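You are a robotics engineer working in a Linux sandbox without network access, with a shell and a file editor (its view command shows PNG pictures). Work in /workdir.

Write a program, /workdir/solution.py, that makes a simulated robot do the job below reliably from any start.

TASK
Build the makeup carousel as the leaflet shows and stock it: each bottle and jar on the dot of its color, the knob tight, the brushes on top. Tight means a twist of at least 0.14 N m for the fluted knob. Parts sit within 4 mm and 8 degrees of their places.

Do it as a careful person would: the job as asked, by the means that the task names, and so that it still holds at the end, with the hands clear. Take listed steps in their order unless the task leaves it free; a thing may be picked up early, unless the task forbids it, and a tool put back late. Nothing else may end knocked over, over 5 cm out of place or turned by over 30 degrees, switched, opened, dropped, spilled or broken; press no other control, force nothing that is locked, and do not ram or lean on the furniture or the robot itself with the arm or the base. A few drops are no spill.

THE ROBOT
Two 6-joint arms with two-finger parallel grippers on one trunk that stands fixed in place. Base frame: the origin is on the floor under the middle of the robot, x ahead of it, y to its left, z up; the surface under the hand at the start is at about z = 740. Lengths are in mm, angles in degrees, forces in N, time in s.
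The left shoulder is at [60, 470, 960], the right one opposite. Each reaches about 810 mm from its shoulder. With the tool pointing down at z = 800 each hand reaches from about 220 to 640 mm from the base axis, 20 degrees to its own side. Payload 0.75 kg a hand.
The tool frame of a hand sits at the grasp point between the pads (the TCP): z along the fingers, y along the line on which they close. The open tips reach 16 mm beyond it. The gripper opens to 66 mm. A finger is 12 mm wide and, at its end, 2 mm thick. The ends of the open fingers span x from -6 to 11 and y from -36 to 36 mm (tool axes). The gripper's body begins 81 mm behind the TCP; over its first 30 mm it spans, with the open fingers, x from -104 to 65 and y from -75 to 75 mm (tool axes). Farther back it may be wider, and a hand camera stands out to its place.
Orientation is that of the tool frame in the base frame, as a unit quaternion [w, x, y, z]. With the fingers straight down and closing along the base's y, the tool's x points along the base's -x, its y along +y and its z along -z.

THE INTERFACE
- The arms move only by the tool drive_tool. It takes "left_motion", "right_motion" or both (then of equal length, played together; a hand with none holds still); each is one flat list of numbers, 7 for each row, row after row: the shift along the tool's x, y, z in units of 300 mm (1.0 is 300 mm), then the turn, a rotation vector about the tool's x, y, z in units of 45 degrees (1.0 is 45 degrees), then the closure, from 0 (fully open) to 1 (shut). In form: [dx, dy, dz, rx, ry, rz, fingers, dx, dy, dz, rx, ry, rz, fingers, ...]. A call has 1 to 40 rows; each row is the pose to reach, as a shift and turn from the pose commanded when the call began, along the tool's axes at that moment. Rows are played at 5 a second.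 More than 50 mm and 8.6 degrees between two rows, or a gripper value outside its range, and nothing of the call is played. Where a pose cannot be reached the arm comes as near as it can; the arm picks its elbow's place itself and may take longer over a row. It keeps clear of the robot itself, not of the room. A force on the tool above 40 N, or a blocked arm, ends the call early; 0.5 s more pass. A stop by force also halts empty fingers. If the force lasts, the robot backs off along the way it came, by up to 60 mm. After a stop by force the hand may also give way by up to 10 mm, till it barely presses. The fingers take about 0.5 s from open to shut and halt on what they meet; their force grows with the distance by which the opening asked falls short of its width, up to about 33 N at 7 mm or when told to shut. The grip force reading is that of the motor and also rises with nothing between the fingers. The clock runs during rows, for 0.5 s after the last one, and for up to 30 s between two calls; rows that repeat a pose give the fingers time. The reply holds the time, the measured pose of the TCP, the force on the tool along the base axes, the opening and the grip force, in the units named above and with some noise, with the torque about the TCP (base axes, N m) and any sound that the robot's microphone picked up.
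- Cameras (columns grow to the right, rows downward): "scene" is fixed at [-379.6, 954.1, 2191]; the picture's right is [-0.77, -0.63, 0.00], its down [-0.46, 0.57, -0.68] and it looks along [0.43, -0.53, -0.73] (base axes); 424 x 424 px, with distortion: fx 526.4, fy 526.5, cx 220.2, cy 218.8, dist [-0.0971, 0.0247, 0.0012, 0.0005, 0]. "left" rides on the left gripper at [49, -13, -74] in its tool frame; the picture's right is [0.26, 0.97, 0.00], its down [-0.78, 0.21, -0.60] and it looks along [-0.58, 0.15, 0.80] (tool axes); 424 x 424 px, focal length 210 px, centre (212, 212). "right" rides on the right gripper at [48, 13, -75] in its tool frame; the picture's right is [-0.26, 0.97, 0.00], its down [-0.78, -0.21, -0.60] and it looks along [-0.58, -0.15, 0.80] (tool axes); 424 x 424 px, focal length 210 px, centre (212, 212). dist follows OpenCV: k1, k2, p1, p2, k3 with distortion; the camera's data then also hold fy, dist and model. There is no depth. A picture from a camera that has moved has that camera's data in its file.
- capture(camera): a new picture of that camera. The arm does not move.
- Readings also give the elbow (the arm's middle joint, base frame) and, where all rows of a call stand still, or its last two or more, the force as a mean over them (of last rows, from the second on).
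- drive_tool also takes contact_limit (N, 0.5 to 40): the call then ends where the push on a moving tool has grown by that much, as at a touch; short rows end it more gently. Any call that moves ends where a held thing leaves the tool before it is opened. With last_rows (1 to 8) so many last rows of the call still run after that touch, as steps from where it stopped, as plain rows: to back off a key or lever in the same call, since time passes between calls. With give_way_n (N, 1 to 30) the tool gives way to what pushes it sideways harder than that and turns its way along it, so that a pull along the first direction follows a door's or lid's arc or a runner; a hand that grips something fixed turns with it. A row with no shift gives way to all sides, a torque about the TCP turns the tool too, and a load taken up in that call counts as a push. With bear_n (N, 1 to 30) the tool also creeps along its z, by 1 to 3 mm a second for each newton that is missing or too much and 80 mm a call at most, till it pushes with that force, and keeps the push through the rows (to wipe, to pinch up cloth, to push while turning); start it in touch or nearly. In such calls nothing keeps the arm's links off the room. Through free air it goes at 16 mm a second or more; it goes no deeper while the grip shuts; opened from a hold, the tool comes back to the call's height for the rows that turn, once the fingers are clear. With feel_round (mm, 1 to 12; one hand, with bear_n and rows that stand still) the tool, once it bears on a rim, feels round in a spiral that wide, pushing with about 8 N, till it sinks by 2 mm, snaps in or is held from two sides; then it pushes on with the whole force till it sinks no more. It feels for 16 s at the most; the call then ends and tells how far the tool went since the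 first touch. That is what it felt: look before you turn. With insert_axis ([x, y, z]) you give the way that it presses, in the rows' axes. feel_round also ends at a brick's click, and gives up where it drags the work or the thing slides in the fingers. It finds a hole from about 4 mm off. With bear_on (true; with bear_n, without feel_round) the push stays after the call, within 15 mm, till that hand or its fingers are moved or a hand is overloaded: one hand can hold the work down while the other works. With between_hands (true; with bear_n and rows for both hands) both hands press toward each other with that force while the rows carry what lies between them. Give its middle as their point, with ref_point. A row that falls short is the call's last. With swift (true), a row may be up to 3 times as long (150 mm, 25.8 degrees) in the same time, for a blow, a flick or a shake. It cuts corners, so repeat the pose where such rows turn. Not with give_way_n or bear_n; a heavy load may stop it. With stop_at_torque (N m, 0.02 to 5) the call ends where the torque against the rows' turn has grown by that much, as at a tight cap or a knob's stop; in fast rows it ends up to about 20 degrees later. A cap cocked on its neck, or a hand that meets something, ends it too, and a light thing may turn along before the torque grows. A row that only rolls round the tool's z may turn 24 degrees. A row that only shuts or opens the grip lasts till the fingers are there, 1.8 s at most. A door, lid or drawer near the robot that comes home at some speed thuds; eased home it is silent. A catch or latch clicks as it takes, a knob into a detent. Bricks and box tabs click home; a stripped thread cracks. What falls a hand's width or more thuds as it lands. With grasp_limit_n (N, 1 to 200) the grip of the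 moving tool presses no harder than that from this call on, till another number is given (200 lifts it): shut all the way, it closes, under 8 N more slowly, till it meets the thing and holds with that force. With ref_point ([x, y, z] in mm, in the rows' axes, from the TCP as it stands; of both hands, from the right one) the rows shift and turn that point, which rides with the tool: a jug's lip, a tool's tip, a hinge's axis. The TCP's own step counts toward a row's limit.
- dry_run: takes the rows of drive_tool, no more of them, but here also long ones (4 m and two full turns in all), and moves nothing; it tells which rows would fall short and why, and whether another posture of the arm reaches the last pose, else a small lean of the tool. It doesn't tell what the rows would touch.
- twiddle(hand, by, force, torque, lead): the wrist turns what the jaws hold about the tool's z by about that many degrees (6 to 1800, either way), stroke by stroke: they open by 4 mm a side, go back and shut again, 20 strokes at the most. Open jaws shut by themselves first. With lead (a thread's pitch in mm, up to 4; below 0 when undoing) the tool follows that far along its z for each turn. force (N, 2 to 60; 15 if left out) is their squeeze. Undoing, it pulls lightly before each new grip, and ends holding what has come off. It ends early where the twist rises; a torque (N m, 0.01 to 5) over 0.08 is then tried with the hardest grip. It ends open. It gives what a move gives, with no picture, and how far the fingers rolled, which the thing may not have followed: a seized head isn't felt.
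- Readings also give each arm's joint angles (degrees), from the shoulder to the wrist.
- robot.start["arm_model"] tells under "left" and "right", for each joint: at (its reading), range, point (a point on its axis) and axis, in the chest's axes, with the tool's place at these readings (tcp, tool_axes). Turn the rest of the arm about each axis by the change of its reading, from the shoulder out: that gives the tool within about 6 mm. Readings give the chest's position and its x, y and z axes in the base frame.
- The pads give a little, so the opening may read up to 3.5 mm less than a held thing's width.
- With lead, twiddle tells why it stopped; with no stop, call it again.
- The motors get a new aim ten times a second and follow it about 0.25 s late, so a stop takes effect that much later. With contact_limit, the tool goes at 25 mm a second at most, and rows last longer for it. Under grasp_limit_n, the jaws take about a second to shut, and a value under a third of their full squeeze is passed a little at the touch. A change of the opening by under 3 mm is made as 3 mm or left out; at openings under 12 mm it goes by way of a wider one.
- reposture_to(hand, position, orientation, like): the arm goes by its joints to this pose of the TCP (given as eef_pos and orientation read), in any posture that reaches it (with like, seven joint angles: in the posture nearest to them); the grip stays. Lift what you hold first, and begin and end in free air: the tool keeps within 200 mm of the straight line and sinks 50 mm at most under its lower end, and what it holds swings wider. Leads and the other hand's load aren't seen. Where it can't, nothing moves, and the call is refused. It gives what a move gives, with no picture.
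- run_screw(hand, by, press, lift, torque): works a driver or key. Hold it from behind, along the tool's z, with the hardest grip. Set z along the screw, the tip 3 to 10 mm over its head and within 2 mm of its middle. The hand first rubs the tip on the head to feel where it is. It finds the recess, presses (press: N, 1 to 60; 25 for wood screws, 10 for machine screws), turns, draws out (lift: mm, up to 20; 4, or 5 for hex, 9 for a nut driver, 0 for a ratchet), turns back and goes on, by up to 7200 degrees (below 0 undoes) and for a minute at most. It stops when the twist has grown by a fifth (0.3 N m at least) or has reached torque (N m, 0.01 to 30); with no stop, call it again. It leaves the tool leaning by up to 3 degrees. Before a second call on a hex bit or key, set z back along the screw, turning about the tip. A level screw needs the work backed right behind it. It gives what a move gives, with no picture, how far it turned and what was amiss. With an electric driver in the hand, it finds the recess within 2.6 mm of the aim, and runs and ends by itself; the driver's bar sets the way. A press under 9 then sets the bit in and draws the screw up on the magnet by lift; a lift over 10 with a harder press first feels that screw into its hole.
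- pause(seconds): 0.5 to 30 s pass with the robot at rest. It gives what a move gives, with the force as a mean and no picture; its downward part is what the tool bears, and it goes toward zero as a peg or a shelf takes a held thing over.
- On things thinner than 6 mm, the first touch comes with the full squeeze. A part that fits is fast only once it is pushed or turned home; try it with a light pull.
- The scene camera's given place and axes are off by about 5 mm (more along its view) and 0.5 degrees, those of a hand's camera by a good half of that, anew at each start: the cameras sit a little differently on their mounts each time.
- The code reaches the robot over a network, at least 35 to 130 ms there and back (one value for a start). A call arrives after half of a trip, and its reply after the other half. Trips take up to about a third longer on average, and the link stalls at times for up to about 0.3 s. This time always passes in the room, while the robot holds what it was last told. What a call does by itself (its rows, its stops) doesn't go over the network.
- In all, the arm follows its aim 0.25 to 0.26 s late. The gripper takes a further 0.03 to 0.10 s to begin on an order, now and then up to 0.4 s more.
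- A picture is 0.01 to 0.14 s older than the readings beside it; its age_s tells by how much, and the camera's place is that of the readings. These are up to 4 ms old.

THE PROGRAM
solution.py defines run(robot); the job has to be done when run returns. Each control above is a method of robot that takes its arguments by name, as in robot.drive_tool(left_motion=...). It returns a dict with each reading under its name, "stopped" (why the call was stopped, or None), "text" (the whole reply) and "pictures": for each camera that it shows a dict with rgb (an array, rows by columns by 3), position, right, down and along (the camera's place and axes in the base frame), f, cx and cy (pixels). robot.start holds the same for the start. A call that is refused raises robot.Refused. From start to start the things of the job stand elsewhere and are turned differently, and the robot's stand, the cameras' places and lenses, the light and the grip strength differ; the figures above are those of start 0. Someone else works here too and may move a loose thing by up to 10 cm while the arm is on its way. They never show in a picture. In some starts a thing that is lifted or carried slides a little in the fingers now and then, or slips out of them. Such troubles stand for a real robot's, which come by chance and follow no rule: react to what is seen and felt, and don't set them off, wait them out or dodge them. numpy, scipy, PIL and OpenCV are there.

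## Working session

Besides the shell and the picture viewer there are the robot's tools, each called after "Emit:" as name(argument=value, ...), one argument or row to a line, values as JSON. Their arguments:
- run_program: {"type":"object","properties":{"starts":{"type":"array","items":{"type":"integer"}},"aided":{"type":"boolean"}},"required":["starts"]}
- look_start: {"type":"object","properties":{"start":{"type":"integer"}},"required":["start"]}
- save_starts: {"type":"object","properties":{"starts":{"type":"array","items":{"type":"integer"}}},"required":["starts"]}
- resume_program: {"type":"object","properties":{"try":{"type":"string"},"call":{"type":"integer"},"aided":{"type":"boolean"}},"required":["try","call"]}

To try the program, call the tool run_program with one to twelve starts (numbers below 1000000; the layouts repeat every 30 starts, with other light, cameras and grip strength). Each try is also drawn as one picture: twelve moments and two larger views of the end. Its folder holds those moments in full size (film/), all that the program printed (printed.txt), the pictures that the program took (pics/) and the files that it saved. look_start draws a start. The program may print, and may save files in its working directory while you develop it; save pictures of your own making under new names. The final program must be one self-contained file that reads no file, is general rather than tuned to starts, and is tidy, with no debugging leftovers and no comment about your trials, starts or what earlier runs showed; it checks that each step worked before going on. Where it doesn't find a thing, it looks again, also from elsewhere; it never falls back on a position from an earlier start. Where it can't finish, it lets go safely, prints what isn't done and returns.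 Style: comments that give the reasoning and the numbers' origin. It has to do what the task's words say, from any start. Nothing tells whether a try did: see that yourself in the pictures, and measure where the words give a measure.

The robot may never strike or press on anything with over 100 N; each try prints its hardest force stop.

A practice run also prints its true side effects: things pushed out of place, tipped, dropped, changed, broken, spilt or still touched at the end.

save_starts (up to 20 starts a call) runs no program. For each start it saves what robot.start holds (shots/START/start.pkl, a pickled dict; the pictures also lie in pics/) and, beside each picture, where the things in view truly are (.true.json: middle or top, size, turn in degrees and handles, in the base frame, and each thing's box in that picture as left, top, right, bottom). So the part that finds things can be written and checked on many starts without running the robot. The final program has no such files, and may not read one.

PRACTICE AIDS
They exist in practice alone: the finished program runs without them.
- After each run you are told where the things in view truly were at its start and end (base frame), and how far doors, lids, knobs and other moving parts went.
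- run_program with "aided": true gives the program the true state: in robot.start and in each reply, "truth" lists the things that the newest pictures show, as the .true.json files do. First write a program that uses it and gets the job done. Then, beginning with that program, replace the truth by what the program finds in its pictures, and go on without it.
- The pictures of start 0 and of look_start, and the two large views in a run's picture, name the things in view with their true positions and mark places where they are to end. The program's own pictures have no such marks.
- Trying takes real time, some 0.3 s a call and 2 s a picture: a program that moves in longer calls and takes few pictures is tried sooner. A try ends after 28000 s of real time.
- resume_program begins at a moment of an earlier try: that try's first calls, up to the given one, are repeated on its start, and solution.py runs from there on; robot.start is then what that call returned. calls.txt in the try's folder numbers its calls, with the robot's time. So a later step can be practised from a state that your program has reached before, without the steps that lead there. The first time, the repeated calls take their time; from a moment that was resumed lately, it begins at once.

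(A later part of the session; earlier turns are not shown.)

```bash
cd /workdir; cat src/d_view.py src/e_kin.py src/f_cal.py
```

```text
# ------------------------------------------------------------------------------ pictures

FAINTEST_EDGE = 4.0   # grey levels a pixel: about twice what the grain makes
EDGE_NOISE = 0.8      # px; neighbouring points err together, so more than one point's scatter

# Each paint's log(R/G), log(B/G) and log brightness, less those of the table top, which takes
# out a camera's cast and exposure.
GREY = np.array([0.09, 0.11])
PAINTS = {"table": (0, 0, -0.05), "white": (0.09, 0.11, 0.1), "steel": (0.09, 0.12, 0.1), "black": (0.09, 0.08, -1.2),
          "gold": (0.29, -0.33, -0.1), "pink": (0.37, 0.16, 0), "rack": (0.17, 0.14, -0.2),
          "red": (0.95, 0.12, -0.6), "purple": (0.37, 0.68, -0.45), "yellow": (0.21, -0.6, -0.4),
          "teal": (-0.52, 0.04, -0.55), "blue": (-0.25, 0.41, -0.15), "tan": (0.27, -0.145, -0.1),
          "brown": (0.43, -0.23, -0.7), "bristle": (0.38, -0.08, -0.4)}

# A fitted pose, its inverse covariance, the share of the visible outline that lies on edges,
# and the share of the outline that is visible.
Fit = collections.namedtuple("Fit", "T info match visible")


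def evidence(fit):
    """How much speaks for a fit. About a quarter of any outline finds edges by chance."""
    return fit.visible * (fit.match - 0.25)


def tint(rgb):
    logs = np.log(np.asarray(rgb, np.float32) + 4)
    return np.stack([logs[..., 0] - logs[..., 1], logs[..., 2] - logs[..., 1], logs.mean(-1)], -1)


def likeness(tints, paint):
    """From 0 to 1, how well tints (relative to the table's) go with a paint."""
    if paint == "ground":   # the table, or the robot's black plate behind it
        return np.maximum(likeness(tints, "table"), 0.6 * likeness(tints, "black"))
    ideal = np.array(PAINTS[paint], np.float32)
    off = tints - ideal
    if paint == "black":
        return np.clip((-0.5 - tints[..., 2]) / 0.4, 0, 1) * (np.abs(off[..., :2]).max(-1) < 0.25)
    # Gloss, shade and blur change a paint's saturation and brightness much more than its hue.
    depth = norm(ideal[:2] - GREY)
    x, y = unit(ideal[:2] - GREY) if depth > 0.05 else (1, 0)
    miss = (((off[..., 0] * x + off[..., 1] * y) / (0.04 + 0.45 * depth ** 1.5)) ** 2
            + ((off[..., 1] * x - off[..., 0] * y) / (0.04 + 0.07 * depth)) ** 2 + (off[..., 2] / 0.6) ** 2)
    return 1 / (1 + (miss / 2) ** 2)


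class Picture:
    """One picture of a hand camera, with the arm's calibration and its joint readings then."""

    def __init__(self, data, calibration, q):
        self.data, self.calibration, self.q = data, calibration, q
        self.rgb = np.asarray(data["rgb"], np.float32)
        self.focal = data["f"]
        # The given centre counts from the picture's corner, arrays from the first pixel's middle.
        self.centre = np.array([data["cx"], data["cy"]]) - 0.5
        self.smooth = cv2.GaussianBlur(self.rgb, (0, 0), 0.6)
        self.soft = cv2.GaussianBlur(self.rgb, (0, 0), 1.0)
        self.open = np.ones(self.rgb.shape[:2], bool)

    @property
    def camera(self):
        return self.calibration.tool(self.q) @ self.calibration.mount()

    def slopes(self):
        return np.stack([cv2.Sobel(self.soft, -1, 1, 0), cv2.Sobel(self.soft, -1, 0, 1)], -1) / 8

    def tints(self):
        tints = tint(self.soft)
        red, blue = tints[..., 0], tints[..., 1]
        green = self.open & (np.abs(red + blue + 0.25) < 0.12) & (np.abs(red - blue - 0.08) < 0.32)
        tints -= np.median(tints[green], 0) if green.sum() > 500 else np.float32((-0.04, -0.2, 4.85))
        # An overexposed pixel has lost the camera's cast along with its colour.
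        tints[(self.soft.min(-1) > 215) & (self.soft.max(-1) > 243)] = PAINTS["white"]
        return tints

    def cover_fingers(self, gap):
        covered = np.zeros(self.open.shape, np.uint8)
        covered[-40:] = 1   # the gripper's rail
        for corners in fingers(gap):
            pixels = self.project(carry(inverse(self.calibration.mount()), corners))
            cv2.fillConvexPoly(covered, cv2.convexHull(np.rint(pixels).astype(np.int32)), 1)
        self.open = cv2.dilate(covered, np.ones((5, 5), np.uint8)) == 0

    def project(self, points):
        return points[..., :2] / np.maximum(points[..., 2:], 1.0) * self.focal + self.centre

    def rays(self, pixels):
        flat = (np.asarray(pixels, float) - self.centre) / self.focal
        return np.concatenate([flat, np.ones_like(flat[..., :1])], -1)

    def shows(self, pixels):
        i = np.rint(pixels).astype(int)
        size = np.array(self.open.shape[::-1])
        inside = ((i >= 3) & (i < size - 3)).all(-1)
        i = np.clip(i, 0, size - 1)
        return inside & self.open[i[..., 1], i[..., 0]]

    def sample(self, pixels, layer=None):
        pixels = pixels.astype(np.float32)
        return cv2.remap(self.smooth if layer is None else layer, pixels[..., 0], pixels[..., 1],
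                         cv2.INTER_CUBIC, borderMode=cv2.BORDER_REPLICATE)

    def outline(self, marks, T):
        """Pixels and inward normals of edge points of a part at T (in the camera's frame)."""
        points = carry(T, marks[:, :3])
        pixels = self.project(points)
        run = self.project(points + marks[:, 3:6] @ T[:3, :3].T) - pixels
        return pixels, unit(run)[:, ::-1] * (1, -1), np.linalg.norm(run, axis=1) * points[:, 2] / self.focal

    def visible(self, shape, T, others=(), most=4000):
        """Which of a shape's edge points this picture shows; others are (shape, pose) in the way."""
        eye = inverse(T)[:3, 3]
        marks = shape.edges(eye)
        marks = marks[::1 + len(marks) // most]
        pixels, _, length = self.outline(marks, T)
        seen = self.shows(pixels) & (length > 0.12) & (carry(T, marks[:, :3])[:, 2] > 15)
        for other, where in [(shape, T), *others]:
            i = np.flatnonzero(seen)
            back = inverse(where)
            seen[i] = ~other.hides(carry(back @ T, marks[i, :3]), back[:3, 3])
        return marks, seen

    def edge_strength(self, pixels, normals, cues, steps):
        """Colour slope across each edge at the given steps along its normal."""
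        along = normals[:, ::-1] * (1, -1)
        grid = pixels[:, None] + np.r_[steps[0] - 0.5, steps, steps[-1] + 0.5][:, None] * normals[:, None]
        colour = sum(self.sample(grid + k * along[:, None]) for k in (-1, 0, 1)) / 3
        slope = colour[:, 2:] - colour[:, :-2]
        agrees = (slope * cues[:, None]).sum(-1) >= 0
        return np.linalg.norm(slope, axis=-1) * agrees

    def nearest_edges(self, pixels, normals, cues, reach):
        """How far along each normal the likeliest edge lies, and its strength (0 for none)."""
        steps = np.arange(-np.ceil(reach) - 0.5, np.ceil(reach) + 0.6, 0.5)
        s = self.edge_strength(pixels, normals, cues, steps)
        before, here, after = s[:, :-2], s[:, 1:-1], s[:, 2:]
        peak = (here >= before) & (here > after) & (here > FAINTEST_EDGE)
        merit = peak * np.sqrt(here) * np.exp(-0.5 * (steps[1:-1] / (0.6 * reach)) ** 2)
        row, k = np.arange(len(s)), merit.argmax(1)
        a, b, c = before[row, k], here[row, k], after[row, k]
        fine = np.clip(0.25 * (a - c) / np.minimum(a - 2 * b + c, -1e-6), -0.25, 0.25)
        return steps[1:-1][k] + fine, b * peak[row, k]

    def fit(self, shape, T, prior, others=(), reaches=(4, 3, 2.5, 2, 1.5, 1.5), start=None):
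        """Slides a shape onto the picture's edges; prior is the firmness of the expected pose T."""
        expected, T = T, T if start is None else start
        for i, reach in enumerate(reaches):
            if i % 3 == 0:
                marks, seen = self.visible(shape, T, others)
                marks = marks[seen]
            if len(marks) < 12:
                return Fit(T, np.zeros((6, 6)), 0.0, 0.0)
            pixels, normals, _ = self.outline(marks, T)
            gaps, strength = self.nearest_edges(pixels, normals, marks[:, 6:], reach)
            points = carry(T, marks[:, :3])
            pull = np.c_[normals, -(normals * points[:, :2]).sum(1) / points[:, 2]] * self.focal / points[:, 2:]
            pull = pull @ T[:3, :3]
            J = np.c_[pull, np.radians(np.cross(marks[:, :3], pull))]
            step, back = np.zeros(6), offset(T, expected)
            for _ in range(3):
                miss = gaps - J @ step
                weight = np.minimum(strength / 15, 1) / (1 + (miss * 4 / reach) ** 2) / EDGE_NOISE ** 2
                info = J.T @ (J * weight[:, None])
                step = np.linalg.solve(info + prior, J.T @ (weight * gaps) + prior @ back)
            T = T @ nudge(step)
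        return Fit(T, info, float(np.mean((strength > 0) & (np.abs(miss) < 0.9))), len(marks) / len(seen))

    def search(self, shape, guesses, span, others=()):
        """Slides each guess by up to span pixels onto the most edges. Returns (score, pose) of each."""
        results = []
        for T in guesses:
            marks, seen = self.visible(shape, T, others, most=400)
            marks = marks[seen]
            if len(marks) < 12:
                results.append((0.0, T))
                continue
            pixels, normals, _ = self.outline(marks, T)
            grid = np.rint(pixels).astype(int)[:, :, None] + np.arange(-span, span + 1)
            grid = np.clip(grid, 0, len(self.rgb) - 1)
            slope = np.einsum("nvuck,nk->nvuc", self.slopes[grid[:, 1, :, None], grid[:, 0, None, :]], normals)
            agrees = np.einsum("nvuc,nc->nvu", slope, marks[:, 6:]) >= 0
            score = (np.minimum(np.linalg.norm(slope, axis=-1), 12) * agrees).mean(0)
            v, u = np.unravel_index(score.argmax(), score.shape)
            results.append((score.max(), self.slid(T, pixels.mean(0), (u - span, v - span))))
        return results

    def slid(self, T, pixel, by):
        """The pose T, swung about the camera so that its picture moves by so many pixels."""
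        swing = np.cross(unit(self.rays(pixel)), unit(self.rays(np.add(pixel, by))))
        return nudge(np.r_[0, 0, 0, np.degrees(swing)]) @ T

# ---------------------------------------------------------------------------- kinematics

# Link sizes as robot.start["arm_model"] gives them. Joints are counted as on the right arm;
# the left one's waist and rolls run the other way.
SHOULDER = {"left": np.array([60.0, 470.0, 960.0]), "right": np.array([60.0, -470.0, 960.0])}
MIRROR = {"left": -1, "right": 1}
UPPER_ARM, FOREARM, HAND = np.array([59.55, 0.0, 300.0]), 300.0, 199.8
CRANK = np.degrees(np.arctan2(UPPER_ARM[0], UPPER_ARM[2]))
POINTING_DOWN = np.diag([-1.0, 1.0, -1.0])


def chain(side, q):
    """The tool's pose for six joint angles, and a point and the axis of each joint."""
    waist = turn(2, q[0])
    upper = waist @ turn(1, q[1])
    fore = upper @ turn(1, q[2])
    rolled = fore @ turn(2, q[3])
    R = rolled @ turn(1, q[4]) @ turn(2, q[5])
    shoulder = SHOULDER[side]
    elbow = shoulder + upper @ UPPER_ARM
    wrist = elbow + fore[:, 2] * FOREARM
    return (pose(wrist + R[:, 2] * HAND, R), np.array([shoulder, shoulder, elbow, wrist, wrist, wrist]),
            np.array([UP, waist[:, 1], waist[:, 1], fore[:, 2], rolled[:, 1], R[:, 2]]))


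def jacobian(side, q):
    """Shift and turn of the tool, in its own axes, for a degree of each joint."""
    T, points, axes = chain(side, q)
    R = T[:3, :3]
    return np.hstack([np.radians(np.cross(axes, T[:3, 3] - points)) @ R, axes @ R]).T


def solve_joints(side, T):
    """Joint angles (elbow up, wrist bent forward) for a tool pose, or None beyond the reach."""
    wrist = T[:3, 3] - T[:3, 2] * HAND - SHOULDER[side]
    upper = norm(UPPER_ARM)
    cosine = (wrist @ wrist - upper ** 2 - FOREARM ** 2) / (2 * upper * FOREARM)
    if abs(cosine) > 1:
        return None
    bend = np.arccos(cosine)
    rise = np.arctan2(norm(wrist[:2]), wrist[2]) - np.arctan2(FOREARM * np.sin(bend), upper + FOREARM * cosine)
    q = [heading(wrist), np.degrees(rise) - CRANK, np.degrees(bend) + CRANK]
    M = (turn(2, q[0]) @ turn(1, q[1] + q[2])).T @ T[:3, :3]
    return np.array(q + [heading(M[:2, 2]), lean_of(M), heading((-M[2, 0], M[2, 1]))])


def strain(q):
    """How awkward a posture is: 0 well inside the joints' ranges, infinite outside them."""
    if q is None:
        return np.inf
    # The limits keep some degrees for corrections, and keep off the straight elbow and wrist.
    room = np.minimum(q - (-100, -95, 27, -100, 12, -160), (130, 68.5, 165, 100, 120, 160) - q)
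    return np.inf if room.min() < 0 else float((np.clip(1 - room / (10, 10, 30, 60, 26, 30), 0, 1) ** 2).sum())


def read_joints(side, reply):
    """Joint angles from a reply: those given to 0.1 degrees, sharpened by the tool's pose."""
    s = MIRROR[side]
    q = np.array(reply[side + "_joint angles"])[[0, 1, 3, 4, 5, 6]] * (s, 1, 1, s, 1, s)
    w, x, y, z = reply[side + "_orientation"]
    T = pose(reply[side + "_eef_pos"], Rotation.from_quat([x, y, z, w]).as_matrix())
    weight = 1 / np.array([0.1, 0.1, 0.1, 0.06, 0.06, 0.06])
    A = np.vstack([jacobian(side, q) * weight[:, None], np.eye(6) / 0.04])
    b = np.r_[offset(chain(side, q)[0], T) * weight, np.zeros(6)]
    return q + np.linalg.lstsq(A, b, rcond=None)[0]


def gravity_load(side, q, mass=0.0):
    """Rough torque (N m) of the links' weight, and of a held mass (kg), on each joint."""
    T, points, axes = chain(side, q)
    weights = [(1, 0.8, 0.35 * points[1] + 0.65 * points[2]), (2, 0.75, (points[2] + points[3]) / 2),
               (5, 0.8, carry(T, (-10, 0, -110))), (5, mass, T[:3, 3])]
    torque = np.zeros(6)
    for last, kilos, centre in weights:
        arm = centre - points[:last + 1]
        torque[:last + 1] += kilos * 9.81e-3 * (arm[:, 0] * axes[:last + 1, 1] - arm[:, 1] * axes[:last + 1, 0])
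    return torque


def camera_mount(side):
    """A hand camera's nominal pose in the tool's frame."""
    s = MIRROR[side]
    along, right = unit((-0.5765, -0.1526 * s, 0.8027)), unit((-0.2555 * s, 0.9668, 0))
    right = unit(right - along * (right @ along))
    return pose((48.22, 12.78 * s, -74.5), np.stack([right, np.cross(along, right), along], 1))


# --------------------------------------------------------------------------- calibration

class Calibration:
    """How an arm truly lies, given its readings.

    The values are six joint offsets, six flex rates (degrees per N m of weight) and the camera's
    displacement on its mount. Their spreads follow from the stated errors: some degrees at the
    fingertips, and a good half of 5 mm and 0.5 degrees for the mount.
    """
    SPREAD = np.array([1.5, 0.7, 1.0, 3.0, 1.5, 1.5, 1e-3, 0.04, 0.2, 0.3, 0.3, 1e-3, 4, 3, 5, 0.3, 0.3, 0.3])

    def __init__(self, side):
        self.side = side
        self.values = np.zeros(18)

    def true_joints(self, q, mass=0.0):
        return q + self.values[:6] + self.values[6:12] * gravity_load(self.side, q, mass)

    def tool(self, q, mass=0.0):
        return chain(self.side, self.true_joints(q, mass))[0]

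    def mount(self):
        return nudge(self.values[12:]) @ camera_mount(self.side)

    def reading_for(self, T, mass=0.0):
        """The joint readings at which the tool truly lies at T, or None."""
        q = solve_joints(self.side, T)
        if q is None:
            return None
        rough = q - self.values[:6]
        return rough - self.values[6:12] * gravity_load(self.side, rough, mass)

    def sensitivity(self, q):
        """The camera's nudge, in the tool's frame, for a unit of each value."""
        J = jacobian(self.side, self.true_joints(q))
        return np.hstack([J, J * gravity_load(self.side, q), np.eye(6)])


# What a camera saw: the arm's calibration and joint readings, a key for the part (None for the
# arm's own fingers), and the part's fit in the camera's frame.
Sighting = collections.namedtuple("Sighting", "calibration q key fit")
ON_TABLE = (300, 300, 0.4, 0.2, 0.2, 60)   # spreads of a part that stands on the table


def adjust(sightings, places):
    """Solves for the arms' calibrations and the places of the parts (a dict of poses) together."""
    owners = list(dict.fromkeys(s.calibration for s in sightings))
    column = {c: 18 * i for i, c in enumerate(owners)}
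    column.update({key: 18 * len(owners) + 6 * i for i, key in enumerate(places)})
    size = 18 * len(owners) + 6 * len(places)
    level = {key: upright(*T[:2, 3], T[2, 3], yaw_of(T)) for key, T in places.items()}
    for tolerance in (1e3, 100, 30, 10, 10):
        H, g, misses = np.zeros((size, size)), np.zeros(size), []
        for c in owners:
            i = slice(column[c], column[c] + 18)
            H[i, i], g[i] = np.diag(c.SPREAD ** -2.0), -c.values / c.SPREAD ** 2
        for key, T in places.items():
            i = slice(column[key], column[key] + 6)
            H[i, i] = firmness(ON_TABLE)
            g[i] = H[i, i] @ offset(T, level[key])
        for c, q, key, fit in sightings:
            J = np.zeros((6, size))
            in_tool = np.eye(4) if key is None else inverse(c.tool(q)) @ places[key]
            if key is None:
                J[:, column[c] + 12:column[c] + 18] = -np.eye(6)
            else:
                J[:, column[c]:column[c] + 18] = -transfer(inverse(in_tool)) @ c.sensitivity(q)
                J[:, column[key]:column[key] + 6] = np.eye(6)
            # Even a perfect fit leaves the readings' noise, about 0.3 mm and 0.08 degrees, and
            # blur falsifies a part's size, and with it its distance and lean, a little.
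            noise = np.linalg.inv(firmness((0.3, 0.3, 0.3, 0.08, 0.08, 0.08), inverse(fit.T)))
            if key is not None:
                ray = np.r_[0.015 * inverse(fit.T)[:3, 3], 0, 0, 0]
                noise += np.outer(ray, ray) + np.diag([0, 0, 0, 0.3, 0.3, 0])
            info = np.linalg.solve(np.eye(6) + fit.info @ noise, fit.info)
            miss = offset(inverse(c.mount()) @ in_tool, fit.T)
            misses.append(miss @ info @ miss)
            info = info / (1 + misses[-1] / tolerance)
            H += J.T @ info @ J
            g += J.T @ info @ miss
        step = np.linalg.solve(H, g)
        for c in owners:
            c.values += step[column[c]:column[c] + 18]
        for key in places:
            places[key] = places[key] @ nudge(step[column[key]:column[key] + 6])
    return np.array(misses)
```

```bash
cd /workdir; cat src/g_arm.py src/h_find.py
```

```text
# -------------------------------------------------------------------------------- motion

OPEN = 66.0
PAD = np.array([1.5, 0.0, 8.0])   # the middle of the pads, in the tool's frame
STIFFNESS = np.array([0.75, 4.6, 4.0, 1.4, 0.65, 0.18])   # N m for a degree between aim and reading
# Friction: by how many degrees each joint's aim leads its reading at rest (row 0), while it
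# moves up (row 1) and while it moves down (row -1), and how much a short move of it scatters.
LEAD = np.array([[0, -0.15, 0, 0, 0, 0], [0.1, 0.3, 0.45, 0.35, 0.22, 0.2], [-0.1, -1.4, -0.45, -0.35, -0.22, -0.2]])
SCATTER = np.array([0.06, 0.15, 0.15, 0.2, 0.13, 0.15])


class Trouble(Exception):
    """A step did not work; the message says how."""


class Arm:
    """One arm. It takes true poses, and makes up for its readings' errors and its friction."""

    def __init__(self, robot, side):
        self.robot, self.side = robot, side
        self.calibration = Calibration(side)
        self.closure = 0.0
        self.held = None
        self.note(robot.start)
        self.aim = self.q.copy()
        self.bias = np.zeros(6)   # what the last moves needed on top of LEAD

    def note(self, reply):
        self.reply = reply
        self.q = read_joints(self.side, reply)
        self.gap = reply[self.side + "_finger_gap"]

    @property
    def T(self):
        return self.calibration.tool(self.q)

    def balls(self, q, gap):
        """Balls that fill the hand and the forearm."""
        T, joints, _ = chain(self.side, self.calibration.true_joints(q))
        hand = hand_balls(self.side, round(gap))
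        forearm = np.c_[np.linspace(joints[3], joints[2], 8), np.full(8, 40)]
        return np.vstack([np.c_[carry(T, hand[:, :3]), hand[:, 3]], forearm])

    def reading_for(self, T):
        q = self.calibration.reading_for(T)
        if q is None:
            raise Trouble("the %s arm cannot reach there" % self.side)
        return q

    def lead(self, q, ways):
        sag = gravity_load(self.side, q, self.held.kind.mass) - gravity_load(self.side, q) if self.held else 0
        return LEAD[ways, np.arange(6)] + self.bias - sag / STIFFNESS

    def play(self, aims, **options):
        """Plays joint aims as rows. Returns False if the robot ended the call early."""
        steps = [self.aim]
        for aim in aims:
            d = offset(chain(self.side, steps[-1])[0], chain(self.side, aim)[0])
            rolls = np.array_equal(steps[-1][:5], aim[:5])
            n = 1 + int(max(norm(d[:3]) / 40, norm(d[3:]) / (16 if rolls else 7.5)))   # within the limits for a row
            steps += list(np.linspace(steps[-1], aim, n + 1)[1:])
        # Twenty rows turn by less than half a circle, so their rotation vectors stay unambiguous.
        for first in range(1, len(steps), 20):
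            start, batch = chain(self.side, self.aim)[0], steps[first:first + 20]
            rows = [np.r_[offset(start, chain(self.side, aim)[0]) / np.repeat((300, 45), 3), self.closure]
                    for aim in batch]
            self.note(self.robot.drive_tool(**{self.side + "_motion": np.ravel(rows).tolist()}, **options))
            if self.reply["stopped"] or "out of reach" in self.reply["text"]:
                self.take_aim()
                return False
            self.aim = batch[-1]
        return True

    def take_aim(self):
        """Rows count from the commanded pose. Where a call has left that unknown, this sets it."""
        self.aim = self.q.copy()
        reading = [self.reply[self.side + name] for name in ("_eef_pos", "_orientation", "_joint angles")]
        with contextlib.suppress(self.robot.Refused):
            self.note(self.robot.reposture_to(hand=self.side, **dict(zip(("position", "orientation", "like"), reading))))

    @property
    def grips(self):
        # The pads give by up to 3.5 mm, and by 1.3 mm on the thin dividers.
        return self.held is not None and self.gap > max(self.held.kind.grip.width - 5, 1.2)

    def track(self, readings, free=True):
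        """Leads the joints through a list of readings. In free air, it learns from how they follow."""
        aims, before, ways, runs = [], self.q, np.zeros(6, int), np.zeros(6)
        for q in readings:
            step = np.where(np.abs(q - before) > 0.03, q - before, 0)
            runs = np.where(step * ways < 0, 0, runs) + np.abs(step)
            ways = np.where(step != 0, np.sign(step).astype(int), ways)
            before = before + step
            aims.append(q + self.lead(q, ways))
        finished = self.play(aims + aims[-1:])
        if self.held and not self.grips:
            raise Trouble("the %s slipped out of the fingers" % self.held.name)
        if not finished:
            raise Trouble("the %s arm was stopped" % self.side)
        if free:
            self.bias += 0.5 * np.clip(readings[-1] - self.q, -1, 1) * (ways != 0)

    def straight(self, A, B, step):
        """Readings along the straight way between two poses, with a gentle start and end."""
        d = offset(A, B)
        n = 2 + int(1.5 * max(norm(d[:3]) / step, norm(d[3:]) / 7))
        return [self.reading_for(A @ nudge(d * share)) for share in eased(n)]

    def line(self, T, step=25, free=True):
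        self.track(self.straight(self.T, T, step), free)

    def settle(self, T, point, spreads, tries=8):
        """Corrects until a point that rides with the tool is where it would be with the tool at T,
        to within spreads (shifts and turns in the base's axes). Returns the miss in their units."""
        frame = pose(point, T[:3, :3].T)
        for attempt in range(tries + 1):
            miss = offset(self.T @ frame, T @ frame) / spreads
            if norm(miss) < 1 or attempt == tries:
                return norm(miss)
            J = transfer(inverse(frame)) @ jacobian(self.side, self.q) / np.array(spreads)[:, None]
            # Each joint that moves adds its scatter, so as few as possible are to move.
            offers = []
            for chosen in itertools.product((0, 1), repeat=6):
                A = J * chosen
                step = np.linalg.solve(A.T @ A + np.eye(6) / 4, A.T @ miss)
                offers.append((norm(miss - A @ step) ** 2 + norm(A * SCATTER) ** 2, step))
            self.track([self.q + min(offers[1:], key=lambda offer: offer[0])[1]])

    def roll(self, angle):
        """Rolls the wrist to an angle. Returns the twist (N m) that it then bears, going by its lag."""
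        for step in np.linspace(self.aim[5], angle, 2 + int(abs(angle - self.aim[5]) / 160))[1:]:
            if not self.play([np.r_[self.aim[:5], step]] * 2):
                raise Trouble("the %s wrist was stopped" % self.side)
        return (self.aim[5] - self.q[5] - LEAD[1, 5]) * STIFFNESS[5]

    def open_to(self, gap):
        if abs(self.closure - (1 - min(gap, OPEN) / OPEN)) > 0.01:
            self.closure = 1 - min(gap, OPEN) / OPEN
            self.play([self.aim] * 2)

    def shut(self, force=200):
        self.closure = 1.0
        self.play([self.aim] * 2, grasp_limit_n=force)

    def look(self):
        picture = Picture(self.robot.capture(camera=self.side)["pictures"][self.side], self.calibration, self.q)
        picture.cover_fingers(self.gap)
        return picture


def eased(n):
    return (1 - np.cos(np.pi * np.arange(1, n + 1) / n)) / 2


def swing(a, b):
    """Readings between two postures, by the joints."""
    n = 2 + int(1.5 * np.max(np.abs(b - a) / (4, 4, 5, 7, 7, 7)))
    return [a + (b - a) * share for share in eased(n)]


# ------------------------------------------------------------------------ finding things

# Where the pads go on a part, how wide it is there, and the turns at which they lie flat on it
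# (a period as for parts). The fingertips reach 9 mm lower than these points.
Grip = collections.namedtuple("Grip", "points width period")


class Kind:
    """A sort of part. It looks the same after a turn by its period; 0 means that it is round.
    Its mass (kg) matters only where it makes the arm sag."""

    def __init__(self, name, shape, radius, height, period=0, grip=None, mass=0.05, proxy=None):
        self.name, self.shape, self.radius, self.height, self.period = name, shape, radius, height, period
        self.grip, self.mass = grip, mass
        self.proxy = proxy or shape   # what its colours are looked for with
        self.doubt = 12 if proxy else 4   # px by which the colours alone may misplace it

    def balls(self):
        """Points all over it, as balls without a radius."""
        points = self.shape.edges(np.array([1e4, 0, 0]))[:, :3]
        low = points * (1, 1, 0)
        points = np.vstack([points, low, low * 0.5])
        _, first = np.unique(np.rint(points / (4 + self.radius / 7)), axis=0, return_index=True)
        return np.c_[points[first], np.zeros(len(first))]

    @functools.cache
    def pattern(self, slant):
        """Points on the part and on the table round it, with their paints and weights, for an eye
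        that lies toward +x, slant degrees from straight above. They hold for any turn of the part."""
        R = turn(1, slant)
        middle = UP * self.height / 2
        eye = middle + R[:, 2] * 420
        half = 1.25 * np.hypot(self.radius, self.height / 2 * R[0, 2]) + 8
        u, v = np.meshgrid(*[np.linspace(-half, half, 41)] * 2)
        rays = middle + np.outer(u, R[:, 0]) + np.outer(v, R[:, 1]) - eye
        ground = eye - rays * (eye[2] / rays[:, 2:])
        names = np.array([str(paint) for paint, _, _ in self.proxy.solids] + ["ground"])
        casts = [self.proxy.cast(ground @ turn(2, yaw), eye @ turn(2, yaw)) for yaw in (0, 30, 60, 90)]
        seen = np.array([names[which] for which, _ in casts])
        paints = np.where((seen == seen[0]).all(0), seen[0], "None")
        away = cv2.distanceTransform((seen == "ground").all(0).reshape(u.shape).astype(np.uint8), cv2.DIST_L2, 3)
        away = away.ravel() * half / 20
        paints[(paints == "ground") & ((away < 3) | (away > 8 + half / 20))] = "None"
        points = ground + casts[0][1][:, None] * (eye - ground)
        groups = {p: np.flatnonzero(paints == p) for p in sorted(set(paints) - {"None"})}
        shares = {p: np.sqrt(len(i)) for p, i in groups.items() if p != "ground"}
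        shares["ground"] = 0.4 * sum(shares.values())
        pattern = []
        for paint, i in groups.items():
            share = shares[paint] / sum(shares.values())
            i = i[np.random.RandomState(0).permutation(len(i))[:int(4 + 60 * share)]]
            pattern.append((paint, points[i], share))
        return pattern

    def colour_score(self, picture, spots, thinning=1):
        """For each spot on the table: how much the picture looks as if the part stood there
        (0 to 1), and how much that view counts."""
        camera = picture.camera
        back = inverse(camera)
        feet = np.c_[spots, np.full(len(spots), TABLE_Z)]
        to_eye = camera[:3, 3] - feet - UP * self.height / 2
        distance = np.linalg.norm(to_eye, axis=1)
        slants = 10 * np.rint(np.degrees(np.arccos(to_eye[:, 2] / distance)) / 10).astype(int)
        middles = carry(back, feet + UP * self.height / 2)
        in_view = (middles[:, 2] > 30) & (np.abs(middles[:, :2]).max(1) < middles[:, 2] + self.radius)
        score, cover = np.zeros((2, len(spots)))
        for slant in np.unique(slants[in_view & (slants <= 60)]):
            i = np.flatnonzero(in_view & (slants == slant))
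            toward = unit(to_eye[i] * (1, 1, 0))
            axes = np.stack([toward, np.cross(UP, toward), toward * 0 + UP], 1) @ camera[:3, :3]
            for paint, points, share in self.pattern(int(slant)):
                pixels = picture.project(carry(back, feet[i])[:, None] + points[::thinning] @ axes)
                shown = picture.shows(pixels)
                u, v = np.moveaxis(np.rint(pixels).astype(int) * shown[..., None], -1, 0)
                # A geometric mean over the paints, so that each of them has to be there.
                alike = ((likeness(picture.tints[v, u], paint) * shown).sum(1) + 0.03) / (shown.sum(1) + 0.1)
                score[i] += share * np.log(np.maximum(alike, 0.01))
                cover[i] += share * shown.mean(1)
        return np.exp(score) * (cover > 0), np.clip(2 * cover - 1, 0, 1) * np.minimum(350 / distance, 1.5) ** 2

    def likely_spots(self, pictures, taken=(), count=1):
        """The spots on the table, clear of the (spot, radius) that are taken, where the pictures
        together best show the part: (score, spot)."""
        def agreement(spots, thinning):
            scores, weights = np.moveaxis([self.colour_score(p, spots, thinning) for p in pictures], 1, 0)
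            return (scores * weights).sum(0) / (weights.sum(0) + 0.03 * len(pictures))

        def grid(middle, half, step):
            x, y = np.meshgrid(*(m + np.arange(-(h // step), h // step + 1) * step for m, h in zip(middle, half)))
            return np.c_[x.ravel(), y.ravel()]

        step = 4 + self.radius // 4
        spots = grid((455, 0), (305, 700), step)   # all that the arms reach of the table
        for at, radius in taken:
            spots = spots[np.linalg.norm(spots - at, axis=1) > self.radius + radius - 6]
        rough, found = agreement(spots, 4), []
        for _ in range(count):
            spot = spots[rough.argmax()]
            rough[np.linalg.norm(spots - spot, axis=1) < 2 * self.radius] = -1
            near = grid(spot, (step, step), step / 5)
            scores = agreement(near, 1)
            found.append((scores.max(), near[scores.argmax()]))
        return found


def rack_proxy():
    s = Shape()
    s.solid("pink", prism(polygon(40), 30, 80))
    s.solid(None, prism(rectangle(104, 116), 0, 20))
    return s


FOOT = Kind("foot", foot_shape(), 75, 52, 0, Grip([(0, 0, 32)], 16, 0), 0.75)
RING = Kind("glide ring", ring_shape(), 28, 12, 0, Grip([(0, 0, 10.5)], 56, 0))
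TURNTABLE = Kind("turntable", turntable_shape(), 113, 38, 360, Grip([(0, 0, 22)], 24, 90), 0.35)
JARS = [Kind(p + " jar", jar_shape(p), 20.4, 40, 0, Grip([(0, 0, 32)], 40.8, 0)) for p in ("yellow", "teal")]
LACQUERS = [Kind(p + " lacquer", lacquer_shape(p), 15, 74, 0, Grip([(0, 0, 58)], 16.2, 0)) for p in ("purple", "red")]
PERFUME = Kind("perfume", bottle_shape("blue", 46, 24, 55, "gold", 79), 26, 79, 180, Grip([(0, 0, 69.5)], 19, 0))
FOUNDATIONS = [Kind(p + " foundation", bottle_shape(p, 27.6, 27.6, 59.4, "black", 83), 20, 83, 90,
                    Grip([(0, 0, 74)], 19, 0)) for p in ("tan", "brown")]
COLUMN = Kind("column", column_shape(), 24, 122, 90, Grip([(0, 0, 88)], 46, 90), 0.1)
DIVIDER = Kind("divider", add_divider(Shape()), 44, 100, 360, Grip([(-20, 0, 88)], 4, 180))
DECK = Kind("deck", deck_shape(), 70, 20, 90, Grip([(*at, 17.5) for at in CUPS], 30, 0), 0.12)
KNOB = Kind("knob", knob_shape(), 14.8, 36.7, 0, Grip([(0, 0, 29)], 29.6, 0))
BRUSH = Kind("brush", brush_shape(), 17.3, 70, 0, Grip([(0, 0, 61)], 34.8, 0))
RACK = Kind("rack", rack_shape(RACK_SLOTS), 70, 104, 180, proxy=rack_proxy())
EMPTY_RACK = Kind("rack", rack_shape(), 78, 20, 180)
# In the order of the search: a thing that has the colours of another comes after it.
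KIT = [TURNTABLE, FOOT, DECK, RACK, PERFUME, *LACQUERS, *JARS, *FOUNDATIONS, *[BRUSH] * 4, RING, COLUMN, KNOB]


# ----------------------------------------------------------------------------- the survey

LANDMARKS = [FOOT, TURNTABLE, DECK, PERFUME, *LACQUERS, FOUNDATIONS[0]]   # none is like anything else


def finger_sighting(pictures, gap):
    """Where the camera sits on its mount. The fingers are all that stays sharp in a mean picture."""
    first = pictures[0]
    mean = Picture(dict(first.data, rgb=np.mean([p.rgb for p in pictures], 0)), first.calibration, first.q)
    fit = mean.fit(fingers_shape(gap), inverse(camera_mount(first.calibration.side)),
                   firmness(Calibration.SPREAD[12:]), reaches=(24, 16, 10, 6, 4, 3, 2, 1.5, 1.5))
    if fit.match < 0.7:
        raise Trouble("a hand camera does not show its fingers where they should be")
    return Sighting(first.calibration, first.q, None, fit)


def colour_sightings(pictures):
    """Rough bearings of the landmarks, picture by picture, for a first calibration."""
    sightings, places = [], {}
    for kind in LANDMARKS:
        found = [(*kind.likely_spots([p])[0], p) for p in pictures]
        scores, spots = np.array([f[0] for f in found]), np.array([f[1] for f in found])
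        # Uncalibrated views of one thing lie up to some 60 mm apart.
        friends = (np.linalg.norm(spots[:, None] - spots, axis=2) < 60) & (scores > 0.5)
        group = np.flatnonzero(friends[(friends @ scores ** 4).argmax()])
        if len(group) < 2:
            continue
        places[kind] = upright(*spots[group].mean(0), TABLE_Z)
        for i in group:
            p = found[i][2]
            T = inverse(p.camera) @ upright(*spots[i], TABLE_Z)
            ray = unit(inverse(T)[:3, 3])
            info = np.zeros((6, 6))
            info[:3, :3] = (np.eye(3) - 0.99 * np.outer(ray, ray)) / 4.0 ** 2
            sightings.append(Sighting(p.calibration, p.q, kind, Fit(T, info, 1.0, 1.0)))
    return sightings, places
```

```bash
cd /workdir; cat src/i_world.py src/j_plan.py
```

```text
# ------------------------------------------------------------------------- the world model

class Thing:
    """A part and where it is: on the table, on another thing, or in a hand (its parent)."""

    def __init__(self, kind, T, parent=None):
        self.kind, self.name = kind, kind.name
        self.put(T, parent)

    def put(self, T, parent=None):
        self.parent = parent
        self.local = T if parent is None else inverse(parent.T) @ T

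    @property
    def T(self):
        return self.local if self.parent is None else self.parent.T @ self.local

    @property
    def spot(self):
        return self.T[:2, 3]

    @property
    def ball(self):
        """The middle and the radius of a ball that holds it."""
        return carry(self.T, UP * self.kind.height / 2), np.hypot(self.kind.radius, self.kind.height / 2)


class Seat(collections.namedtuple("Seat", "host local period entry guide", defaults=(0, 0.0, None))):
    """A place where a part is to go: its pose on a host (None for the table), after what turn the
    part fits again (0: any), how far above the seat it first touches, and the thing to aim by."""

    @property
    def T(self):
        return self.local if self.host is None else self.host.T @ self.local

    def turned(self, degrees):
        return self._replace(local=self.local @ upright(0, 0, 0, degrees))


class Table:
    """Where the table top is bare, as two pictures at least show, and where something tall stands."""
    CELL = 5.0
    CORNER = np.array([100.0, -850.0])

    def __init__(self, pictures, things):
        cells = np.moveaxis(np.mgrid[:170, :340], 0, -1) * self.CELL + self.CORNER
        votes = np.zeros(cells.shape[:2], int)
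        for p in pictures:
            points = carry(inverse(p.camera), np.insert(cells, 2, TABLE_Z, axis=-1))
            pixels = p.project(points)
            shown = p.shows(pixels) & (points[..., 2] > 50)
            u, v = np.moveaxis(np.rint(pixels).astype(int) * shown[..., None], -1, 0)
            votes += shown & (likeness(p.tints[v, u], "table") > 0.5)
        known = np.any([np.linalg.norm(cells - t.spot, axis=-1) < t.kind.radius + 12 for t in things], 0)
        speck = np.ones((3, 3), np.uint8)
        other = cv2.morphologyEx((~known & (votes < 2)).astype(np.uint8), cv2.MORPH_OPEN, speck)
        # Toward the robot the table just ends. Elsewhere the leaflet or a wall stands in the way.
        tall = (~known & (votes < 1) & ((cells[..., 0] > 480) | (cells[..., 1] < -560))).astype(np.uint8)
        tall = cv2.morphologyEx(tall, cv2.MORPH_OPEN, np.ones((7, 7), np.uint8))
        self.bare, self.open = (cv2.distanceTransform(1 - m, cv2.DIST_L2, 5) * self.CELL for m in (other, tall))

    def read(self, layer, points):
        i = np.clip(np.rint((points[..., :2] - self.CORNER) / self.CELL).astype(int), 0, np.array(layer.shape) - 1)
        return layer[i[..., 0], i[..., 1]]

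    def room(self, spots):
        """How far the table reaches round each spot."""
        return self.read(self.bare, spots)

    def distance(self, points):
        """How far points are from the leaflet (270 high), the walls and the robot's own stand."""
        x, y, z = points.T
        standing = np.where(y < -560, self.read(self.open, points), np.maximum(self.read(self.open, points), z - 1020))
        plate = np.maximum(x - 172, z - 835)
        bases = np.maximum(np.hypot(x - 60, np.abs(y) - 470) - 80, z - 1020)
        return np.minimum.reduce([standing, plate, bases])


class World:
    """All that is known of the things on the table."""

    def __init__(self):
        self.things = []
        self.table = None

    def loose(self):
        return [t for t in self.things if t.parent is None]

    def clearance(self, balls, apart=(), enough=30.0):
        """The least distance between balls and anything but the table top and the things apart."""
        least = min(enough, (self.table.distance(balls[:, :3]) - balls[:, 3]).min())
        for thing in self.things:
            if thing not in apart:
                middle, radius = thing.ball
                near = balls[np.linalg.norm(balls[:, :3] - middle, axis=1) - balls[:, 3] < radius + least]
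                if len(near):
                    gaps = thing.kind.shape.distance(carry(inverse(thing.T), near[:, :3])) - near[:, 3]
                    least = min(least, gaps.min())
        return least

    def one(self, kind):
        return self.all(kind)[0]

    def all(self, kind):
        return [t for t in self.things if t.kind is kind]

    def in_the_way(self, thing, camera):
        """The shapes, with their poses in the camera's frame, that may hide some of a thing."""
        def cone(t):
            middle, radius = t.ball
            ray = middle - camera[:3, 3]
            return unit(ray), np.arcsin(min(1.0, radius / norm(ray)))

        (way, width), back = cone(thing), inverse(camera)
        return [(t.kind.shape, back @ t.T) for t in self.things if t is not thing
                and np.arccos(np.clip(cone(t)[0] @ way, -1, 1)) < cone(t)[1] + width]

    def best_views(self, thing, pictures):
        weights = [thing.kind.colour_score(p, thing.spot[None], 2)[1][0] for p in pictures]
        return [pictures[i] for i in np.argsort(weights)[::-1] if weights[i] > 0.1]

    def find_turn(self, thing, pictures):
        """Turns a thing so that its edges best agree with the pictures."""
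        if thing.kind.period and pictures:
            step = min(6, 300 / thing.kind.radius)
            poses = [upright(*thing.T[:3, 3], yaw) for yaw in np.arange(0, thing.kind.period, step)]
            results = [p.search(thing.kind.shape, inverse(p.camera) @ poses, thing.kind.doubt) for p in pictures]
            thing.put(poses[np.sum([[score for score, _ in r] for r in results], 0).argmax()])

    def sight(self, thing, picture, span, spreads=(6, 6, 6, 2, 2, 5)):
        """Fits a thing to a picture, up to span pixels from where it is expected."""
        shape, others = thing.kind.shape, self.in_the_way(thing, picture.camera)
        expected = inverse(picture.camera) @ thing.T
        (_, start), = picture.search(shape, [expected], span, others)
        return picture.fit(shape, expected, firmness(spreads), others, start=start)

    def locate(self, thing, pictures):
        """Puts a thing where the pictures show one standing on the table. Returns whether they do."""
        kind, before, offers = thing.kind, thing.T, []
        taken = [(t.spot, t.kind.radius) for t in self.things if t is not thing and t.T[2, 3] < TABLE_Z + 30]
        spots = kind.likely_spots(pictures, taken, count=5)
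        for score, spot in spots:
            if score > max(0.25, 0.6 * spots[0][0]):
                thing.put(upright(*spot, TABLE_Z))
                views = self.best_views(thing, pictures)[:3]
                self.find_turn(thing, views[:2])
                matches = [self.sight(thing, p, kind.doubt).match for p in views]
                offers.append((score * np.mean(matches or [0]) ** 2, thing.T))
        merit, T = max(offers, key=lambda offer: offer[0], default=(0, None))
        thing.put(T if merit > 0.2 else before)
        return merit > 0.2

    def search(self, kinds, pictures):
        """Adds a thing of each kind that the pictures show. Returns the kinds that they don't."""
        missing = []
        for kind in kinds:
            thing = Thing(kind, np.eye(4))
            if self.locate(thing, pictures):
                self.things.append(thing)
            else:
                missing.append(kind)
        return missing

    def dot_colours(self, pictures):
        """The tint of the dot in each of the turntable's pockets."""
        turntable, tints = self.one(TURNTABLE), []
        for at, _ in POCKETS:
            points, seen = np.c_[polygon(6, at), np.full(24, FLOOR + 0.5)], []
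            for p in pictures:
                T = inverse(p.camera) @ turntable.T
                pixels = p.project(carry(T, points))
                shown = p.shows(pixels) & (carry(T, points)[:, 2] > 30)
                for shape, where in [(TURNTABLE.shape, T), *self.in_the_way(turntable, p.camera)]:
                    shown &= shape.cast(carry(inverse(where) @ T, points), inverse(where)[:3, 3], -0.4)[0] < 0
                u, v = np.rint(pixels[shown]).astype(int).T
                seen += list(p.tints[v, u])
            tints.append(np.median(seen, 0) if seen else None)
        return tints

    def refine(self, pictures, own_fingers):
        """Fits the calibrations and the places of the things to the edges in all pictures."""
        views = {t: self.best_views(t, pictures) for t in self.things}
        for rough in (True, False):
            sightings = [Sighting(p.calibration, p.q, t, self.sight(t, p, t.kind.doubt if rough else 1))
                         for t in views for p in views[t]]
            places = {t: t.T for t in self.things}
            misses = adjust(own_fingers + [s for s in sightings if s.fit.match > 0.55], places)
            for thing, T in places.items():
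                thing.put(upright(*T[:2, 3], TABLE_Z, yaw_of(T)))
        return misses

    def unpack_rack(self):
        """From now on, the dividers are things of their own."""
        rack = self.one(RACK)
        rack.kind = EMPTY_RACK
        self.things += [Thing(DIVIDER, rack.T @ slot, rack) for slot in RACK_SLOTS]


# ------------------------------------------------------------------------------- planning

TRAVEL_Z = TABLE_Z + 145   # over the tallest loose thing, wherever someone may have put it
BRACE_GAP = 18
TILTS = (0, 10, 20, 28, 36, 44, 51, -12, -24)

# A way to move a thing: the arm, the tool's pose in the thing's frame, and how far the fingers
# open to take it.
Plan = collections.namedtuple("Plan", "cost arm grasp opening")


def leaning(position, yaw, tilt):
    """A tool that points down, and tilt degrees toward yaw. Its camera is on the opposite side."""
    return pose(position, turn(2, yaw) @ turn(1, -tilt) @ POINTING_DOWN)


def turns(period):
    return range(0, 360, period or 15)


def moved_balls(T, balls):
    return np.c_[carry(T, balls[:, :3]), balls[:, 3]]


def raised(T, by):
    return shifted(T, UP * by)


def within_reach(side, T):
    """The pose T, drawn toward the shoulder as far as the arm needs."""
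    wrist = T[:3, 3] - T[:3, 2] * HAND - SHOULDER[side]
    excess = norm(wrist[:2]) - np.sqrt(max(590 ** 2 - wrist[2] ** 2, 0))
    return shifted(T, -max(excess, 0) * unit(wrist * (1, 1, 0)))


class Planner:
    """Chooses grasps and ways that the arms can reach and that touch nothing."""

    def __init__(self, world, arms):
        self.world, self.arms = world, arms

    def clearance(self, arm, q, gap, apart=(), load=None):
        """The room round an arm in a posture, and round its load (kind, pose in the tool's frame).
        apart lists the things and arms that don't count."""
        balls = arm.balls(q, gap)
        # The fingertips may come close to the table top; the rest of the hand may not.
        body = balls[balls[:, 3] > 0]
        least = min((body[:, 2] - body[:, 3]).min() - TABLE_Z, balls[:, 2].min() - TABLE_Z + 10)
        if load:
            balls = np.vstack([balls, moved_balls(arm.calibration.tool(q) @ load[1], load[0].balls)])
        for other in self.arms:
            if other is not arm and other not in apart:
                theirs = other.balls(other.q, other.gap)
                apart_by = np.linalg.norm(balls[:, None, :3] - theirs[:, :3], axis=-1) - balls[:, 3:] - theirs[:, 3]
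                least = min(least, apart_by.min() - 10)
        return min(least, self.world.clearance(balls, apart))

    def posture_cost(self, arm, T, lift):
        """How awkward it is for an arm to come straight down to T from lift mm above."""
        return sum(strain(arm.calibration.reading_for(raised(T, by))) for by in (0, lift))

    def crowding(self, arm, T, gap, apart):
        """How close the hand comes to other things on its way down to T, as a cost."""
        room = min(self.clearance(arm, arm.reading_for(raised(T, by)), gap, [*apart, *self.arms]) for by in (3, 18, 35))
        return np.inf if room < 2.5 else 3 * max(0, 1 - room / 14) ** 2

    def lift_over(self, seat):
        return max(TRAVEL_Z - seat.T[2, 3], seat.entry + 25, 35)

    def plan(self, thing, seat, lift=None, tilts=TILTS):
        """The cheapest way to take a thing to a seat, or None. With lift, it only rises so far."""
        grip, options = thing.kind.grip, []
        opening = min(OPEN, grip.width + (13 if thing.kind is DIVIDER else 22))
        known = {}

        def cached(function, arm, T, *more):
            key = (function, arm, *np.round(T[:3].ravel(), 2), more[0])
            if key not in known:
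                known[key] = function(arm, T, *more)
            return known[key]

        for arm, point, yaw, tilt in itertools.product(self.arms, grip.points, turns(grip.period), tilts):
            # At the very end of the reach, the fingers' last millimetres have to do.
            grasp = leaning(point, yaw, tilt) @ pose(-PAD - UP * 4 * (tilt > 45))
            T = thing.T @ grasp
            # A tool that leans backward hides the seat from its camera.
            cost = (tilt / (40 if tilt > 0 else 18)) ** 2 + 2 * (tilt > 45)
            cost += self.posture_cost(arm, T, lift or max(TRAVEL_Z - thing.T[2, 3], 35))
            if cost < np.inf:
                for end in (seat.turned(by).T @ grasp for by in turns(seat.period)):
                    total = cost + 1.5 * cached(self.posture_cost, arm, end, lift or self.lift_over(seat))
                    if total < np.inf:
                        options.append((Plan(total, arm, grasp, opening), T, end))
        best = None
        for plan, T, end in sorted(options, key=lambda option: option[0].cost):
            if best and plan.cost >= best.cost:
                break
            cost = plan.cost + cached(self.crowding, plan.arm, T, opening, [thing])
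            if cost < (best.cost if best else np.inf):
                cost += cached(self.crowding, plan.arm, end, grip.width + 9, [thing])
                if cost < (best.cost if best else np.inf):
                    best = plan._replace(cost=cost)
        return best

    def best_turn(self, arm, seat, lift=None):
        """The seat, turned so that the arm best brings what it holds there."""
        thing, offers = arm.held, []
        for by in turns(seat.period):
            turned = seat.turned(by)
            T = turned.T @ inverse(thing.local)
            cost = 1.5 * self.posture_cost(arm, T, lift or self.lift_over(seat))
            if cost < np.inf:
                offers.append((cost + self.crowding(arm, T, thing.kind.grip.width + 9, [thing]), turned))
        cost, turned = min(offers, key=lambda offer: offer[0], default=(np.inf, None))
        if cost == np.inf:
            raise Trouble("the %s cannot be set down the way it lies in the fingers" % thing.name)
        return turned

    def brace(self, arm):
        """How an arm can pinch the outer end of a divider, clear of a hand that turns the knob:
        the cost, the divider and the tool's pose in its frame."""
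        def profile(balls):
            return np.c_[np.linalg.norm(balls[:, :2], axis=1), balls[:, 2]]

        on_knob = raised(self.world.one(DECK).T, DECK_FLOOR + 29) @ leaning((0, 0, 0), 0, 0) @ pose(-PAD)
        swept, offers = hand_balls(arm.side, 40), []
        for divider, tilt in itertools.product(self.world.all(DIVIDER), range(10, 55, 5)):
            grasp = leaning((36, 0, 42), 0, -tilt) @ pose(-PAD)
            postures = [arm.calibration.reading_for(divider.T @ grasp @ pose((0, 0, -back))) for back in (0, 35, 70)]
            cost = sum(strain(q) for q in postures)
            if cost < np.inf:
                room = min(self.clearance(arm, q, BRACE_GAP, [divider, *self.arms]) for q in postures)
                balls = moved_balls(inverse(on_knob), arm.balls(postures[0], BRACE_GAP))
                spare = np.linalg.norm(profile(balls)[:, None] - profile(swept), axis=-1) - balls[:, 3:] - swept[:, 3]
                if room > 3 and spare.min() > 8:
                    offers.append((cost + 10 / room + 30 / spare.min(), divider, grasp))
        if not offers:
            raise Trouble("the %s hand cannot hold the carousel" % arm.side)
        return min(offers, key=lambda offer: offer[0])

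    def route(self, arm, goal):
        """Readings that take an arm, with what it holds, up, over everything and down to a pose."""
        load = arm.held and (arm.held.kind, arm.held.local)
        lowest = hand_balls(arm.side, round(arm.gap))
        lowest = np.vstack([lowest, moved_balls(load[1], load[0].balls)]) if load else lowest

        def room(q):
            return self.clearance(arm, q, arm.gap, [arm.held], load)

        def over(T, height):
            balls = moved_balls(T, lowest)
            return within_reach(arm.side, raised(T, max(0, height - (balls[:, 2] - balls[:, 3]).min())))

        offers = []
        for height in TRAVEL_Z + np.array([0, 30, 60, 95, 130]):
            a, b = over(arm.T, height), over(goal, height)
            across = swing(arm.reading_for(a), arm.reading_for(b))
            readings = across
            if norm(offset(arm.T, a)) > 4:
                readings = arm.straight(arm.T, a, 30) + readings
            if norm(offset(b, goal)) > 0.1:
                readings = readings + arm.straight(b, goal, 30)
            between = [(p + q) / 2 for p, q in zip(across, across[1:])]
            offers.append((min(room(q) for q in across + between), readings))
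            if offers[-1][0] > 14:
                break
        least, readings = max(offers, key=lambda offer: offer[0])
        if least < 4:
            raise Trouble("no free way for the %s arm" % arm.side)
        return readings

    def free_spots(self, thing, keep_clear=()):
        """Spots on the bare table, each with the room between the thing there and anything else.
        keep_clear lists further (spot, radius)."""
        spots = np.mgrid[220:660:15.0, -640:640:15.0].reshape(2, -1).T
        others = [(t.spot, t.kind.radius) for t in self.world.loose() if t is not thing]
        room = np.min([np.linalg.norm(spots - at, axis=1) - radius for at, radius in [*others, *keep_clear]], 0)
        room = np.minimum(room, self.world.table.room(spots) + 15) - thing.kind.radius
        return spots[room > 28], room[room > 28]

    def parking(self, thing, keep_clear, mover, taker):
        """Seats on the table, the best first, that one arm reaches and another reaches with ease."""
        spots, room = self.free_spots(thing, keep_clear)
        costs = np.maximum(0, 1 - room / 70) * 3 + np.linalg.norm(spots - thing.spot, axis=1) / 400
        for arm, far in ((mover, 620), (taker, 530)):
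            reach = np.linalg.norm(spots - SHOULDER[arm.side][:2], axis=1)
            costs += (np.maximum(0, reach - far) ** 2 + np.maximum(0, 280 - reach) ** 2) / 45 ** 2
        seats = []
        for spot in spots[np.argsort(costs)]:
            if all(norm(spot - seat.T[:2, 3]) > 40 for seat in seats) and len(seats) < 10:
                seats.append(Seat(None, upright(*spot, TABLE_Z)))
        return seats

    def site(self):
        """Where to build: a spot that both arms reach well and that few things have to leave.
        Returns it, the discs that are to stay clear, and the things that stand in them."""
        foot, offers = self.world.one(FOOT), []
        for spot in [foot.spot, *np.mgrid[310:480:10.0, -160:100:10.0].reshape(2, -1).T]:
            left, right = (norm(spot - SHOULDER[side][:2]) for side in ("left", "right"))
            # The right arm sets most parts and needs to point straight down over the middle.
            cost = (max(0, right - 520) / 22) ** 2 + (max(0, left - 580) / 35) ** 2
            if spot[0] < 310 or right > 545 or cost > 25 or self.world.table.room(spot) < FOOT.radius - 5:
                continue
            lane = np.linspace(foot.spot, spot, 12)
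            blockers = []
            for t in self.world.loose():
                beside_lane = np.linalg.norm(lane - t.spot, axis=1).min() - t.kind.radius - FOOT.radius
                beside_rim = norm(spot - t.spot) - t.kind.radius - TURNTABLE.radius
                # The ring and the turntable are gone by the time the carousel is wide. The knob
                # and the brushes are taken from beside it when it is tall.
                needed = -np.inf if t.kind in (RING, TURNTABLE) else 45 if t.kind in (KNOB, BRUSH) else 22
                if t is not foot and (beside_lane < 8 + t.kind.height / 8 or beside_rim < needed):
                    blockers.append(t)
                    cost += {EMPTY_RACK: np.inf, TURNTABLE: 6, DECK: 3}.get(t.kind, 1)
            discs = [(at, FOOT.radius) for at in lane] + [(spot, TURNTABLE.radius + 25)]
            offers.append((cost + norm(spot - foot.spot) / 300, spot, discs, blockers))
        cost, *choice = min(offers, key=lambda offer: offer[0], default=(np.inf,))
        if cost == np.inf:
            raise Trouble("no room for the carousel within reach of both arms")
        return choice
```

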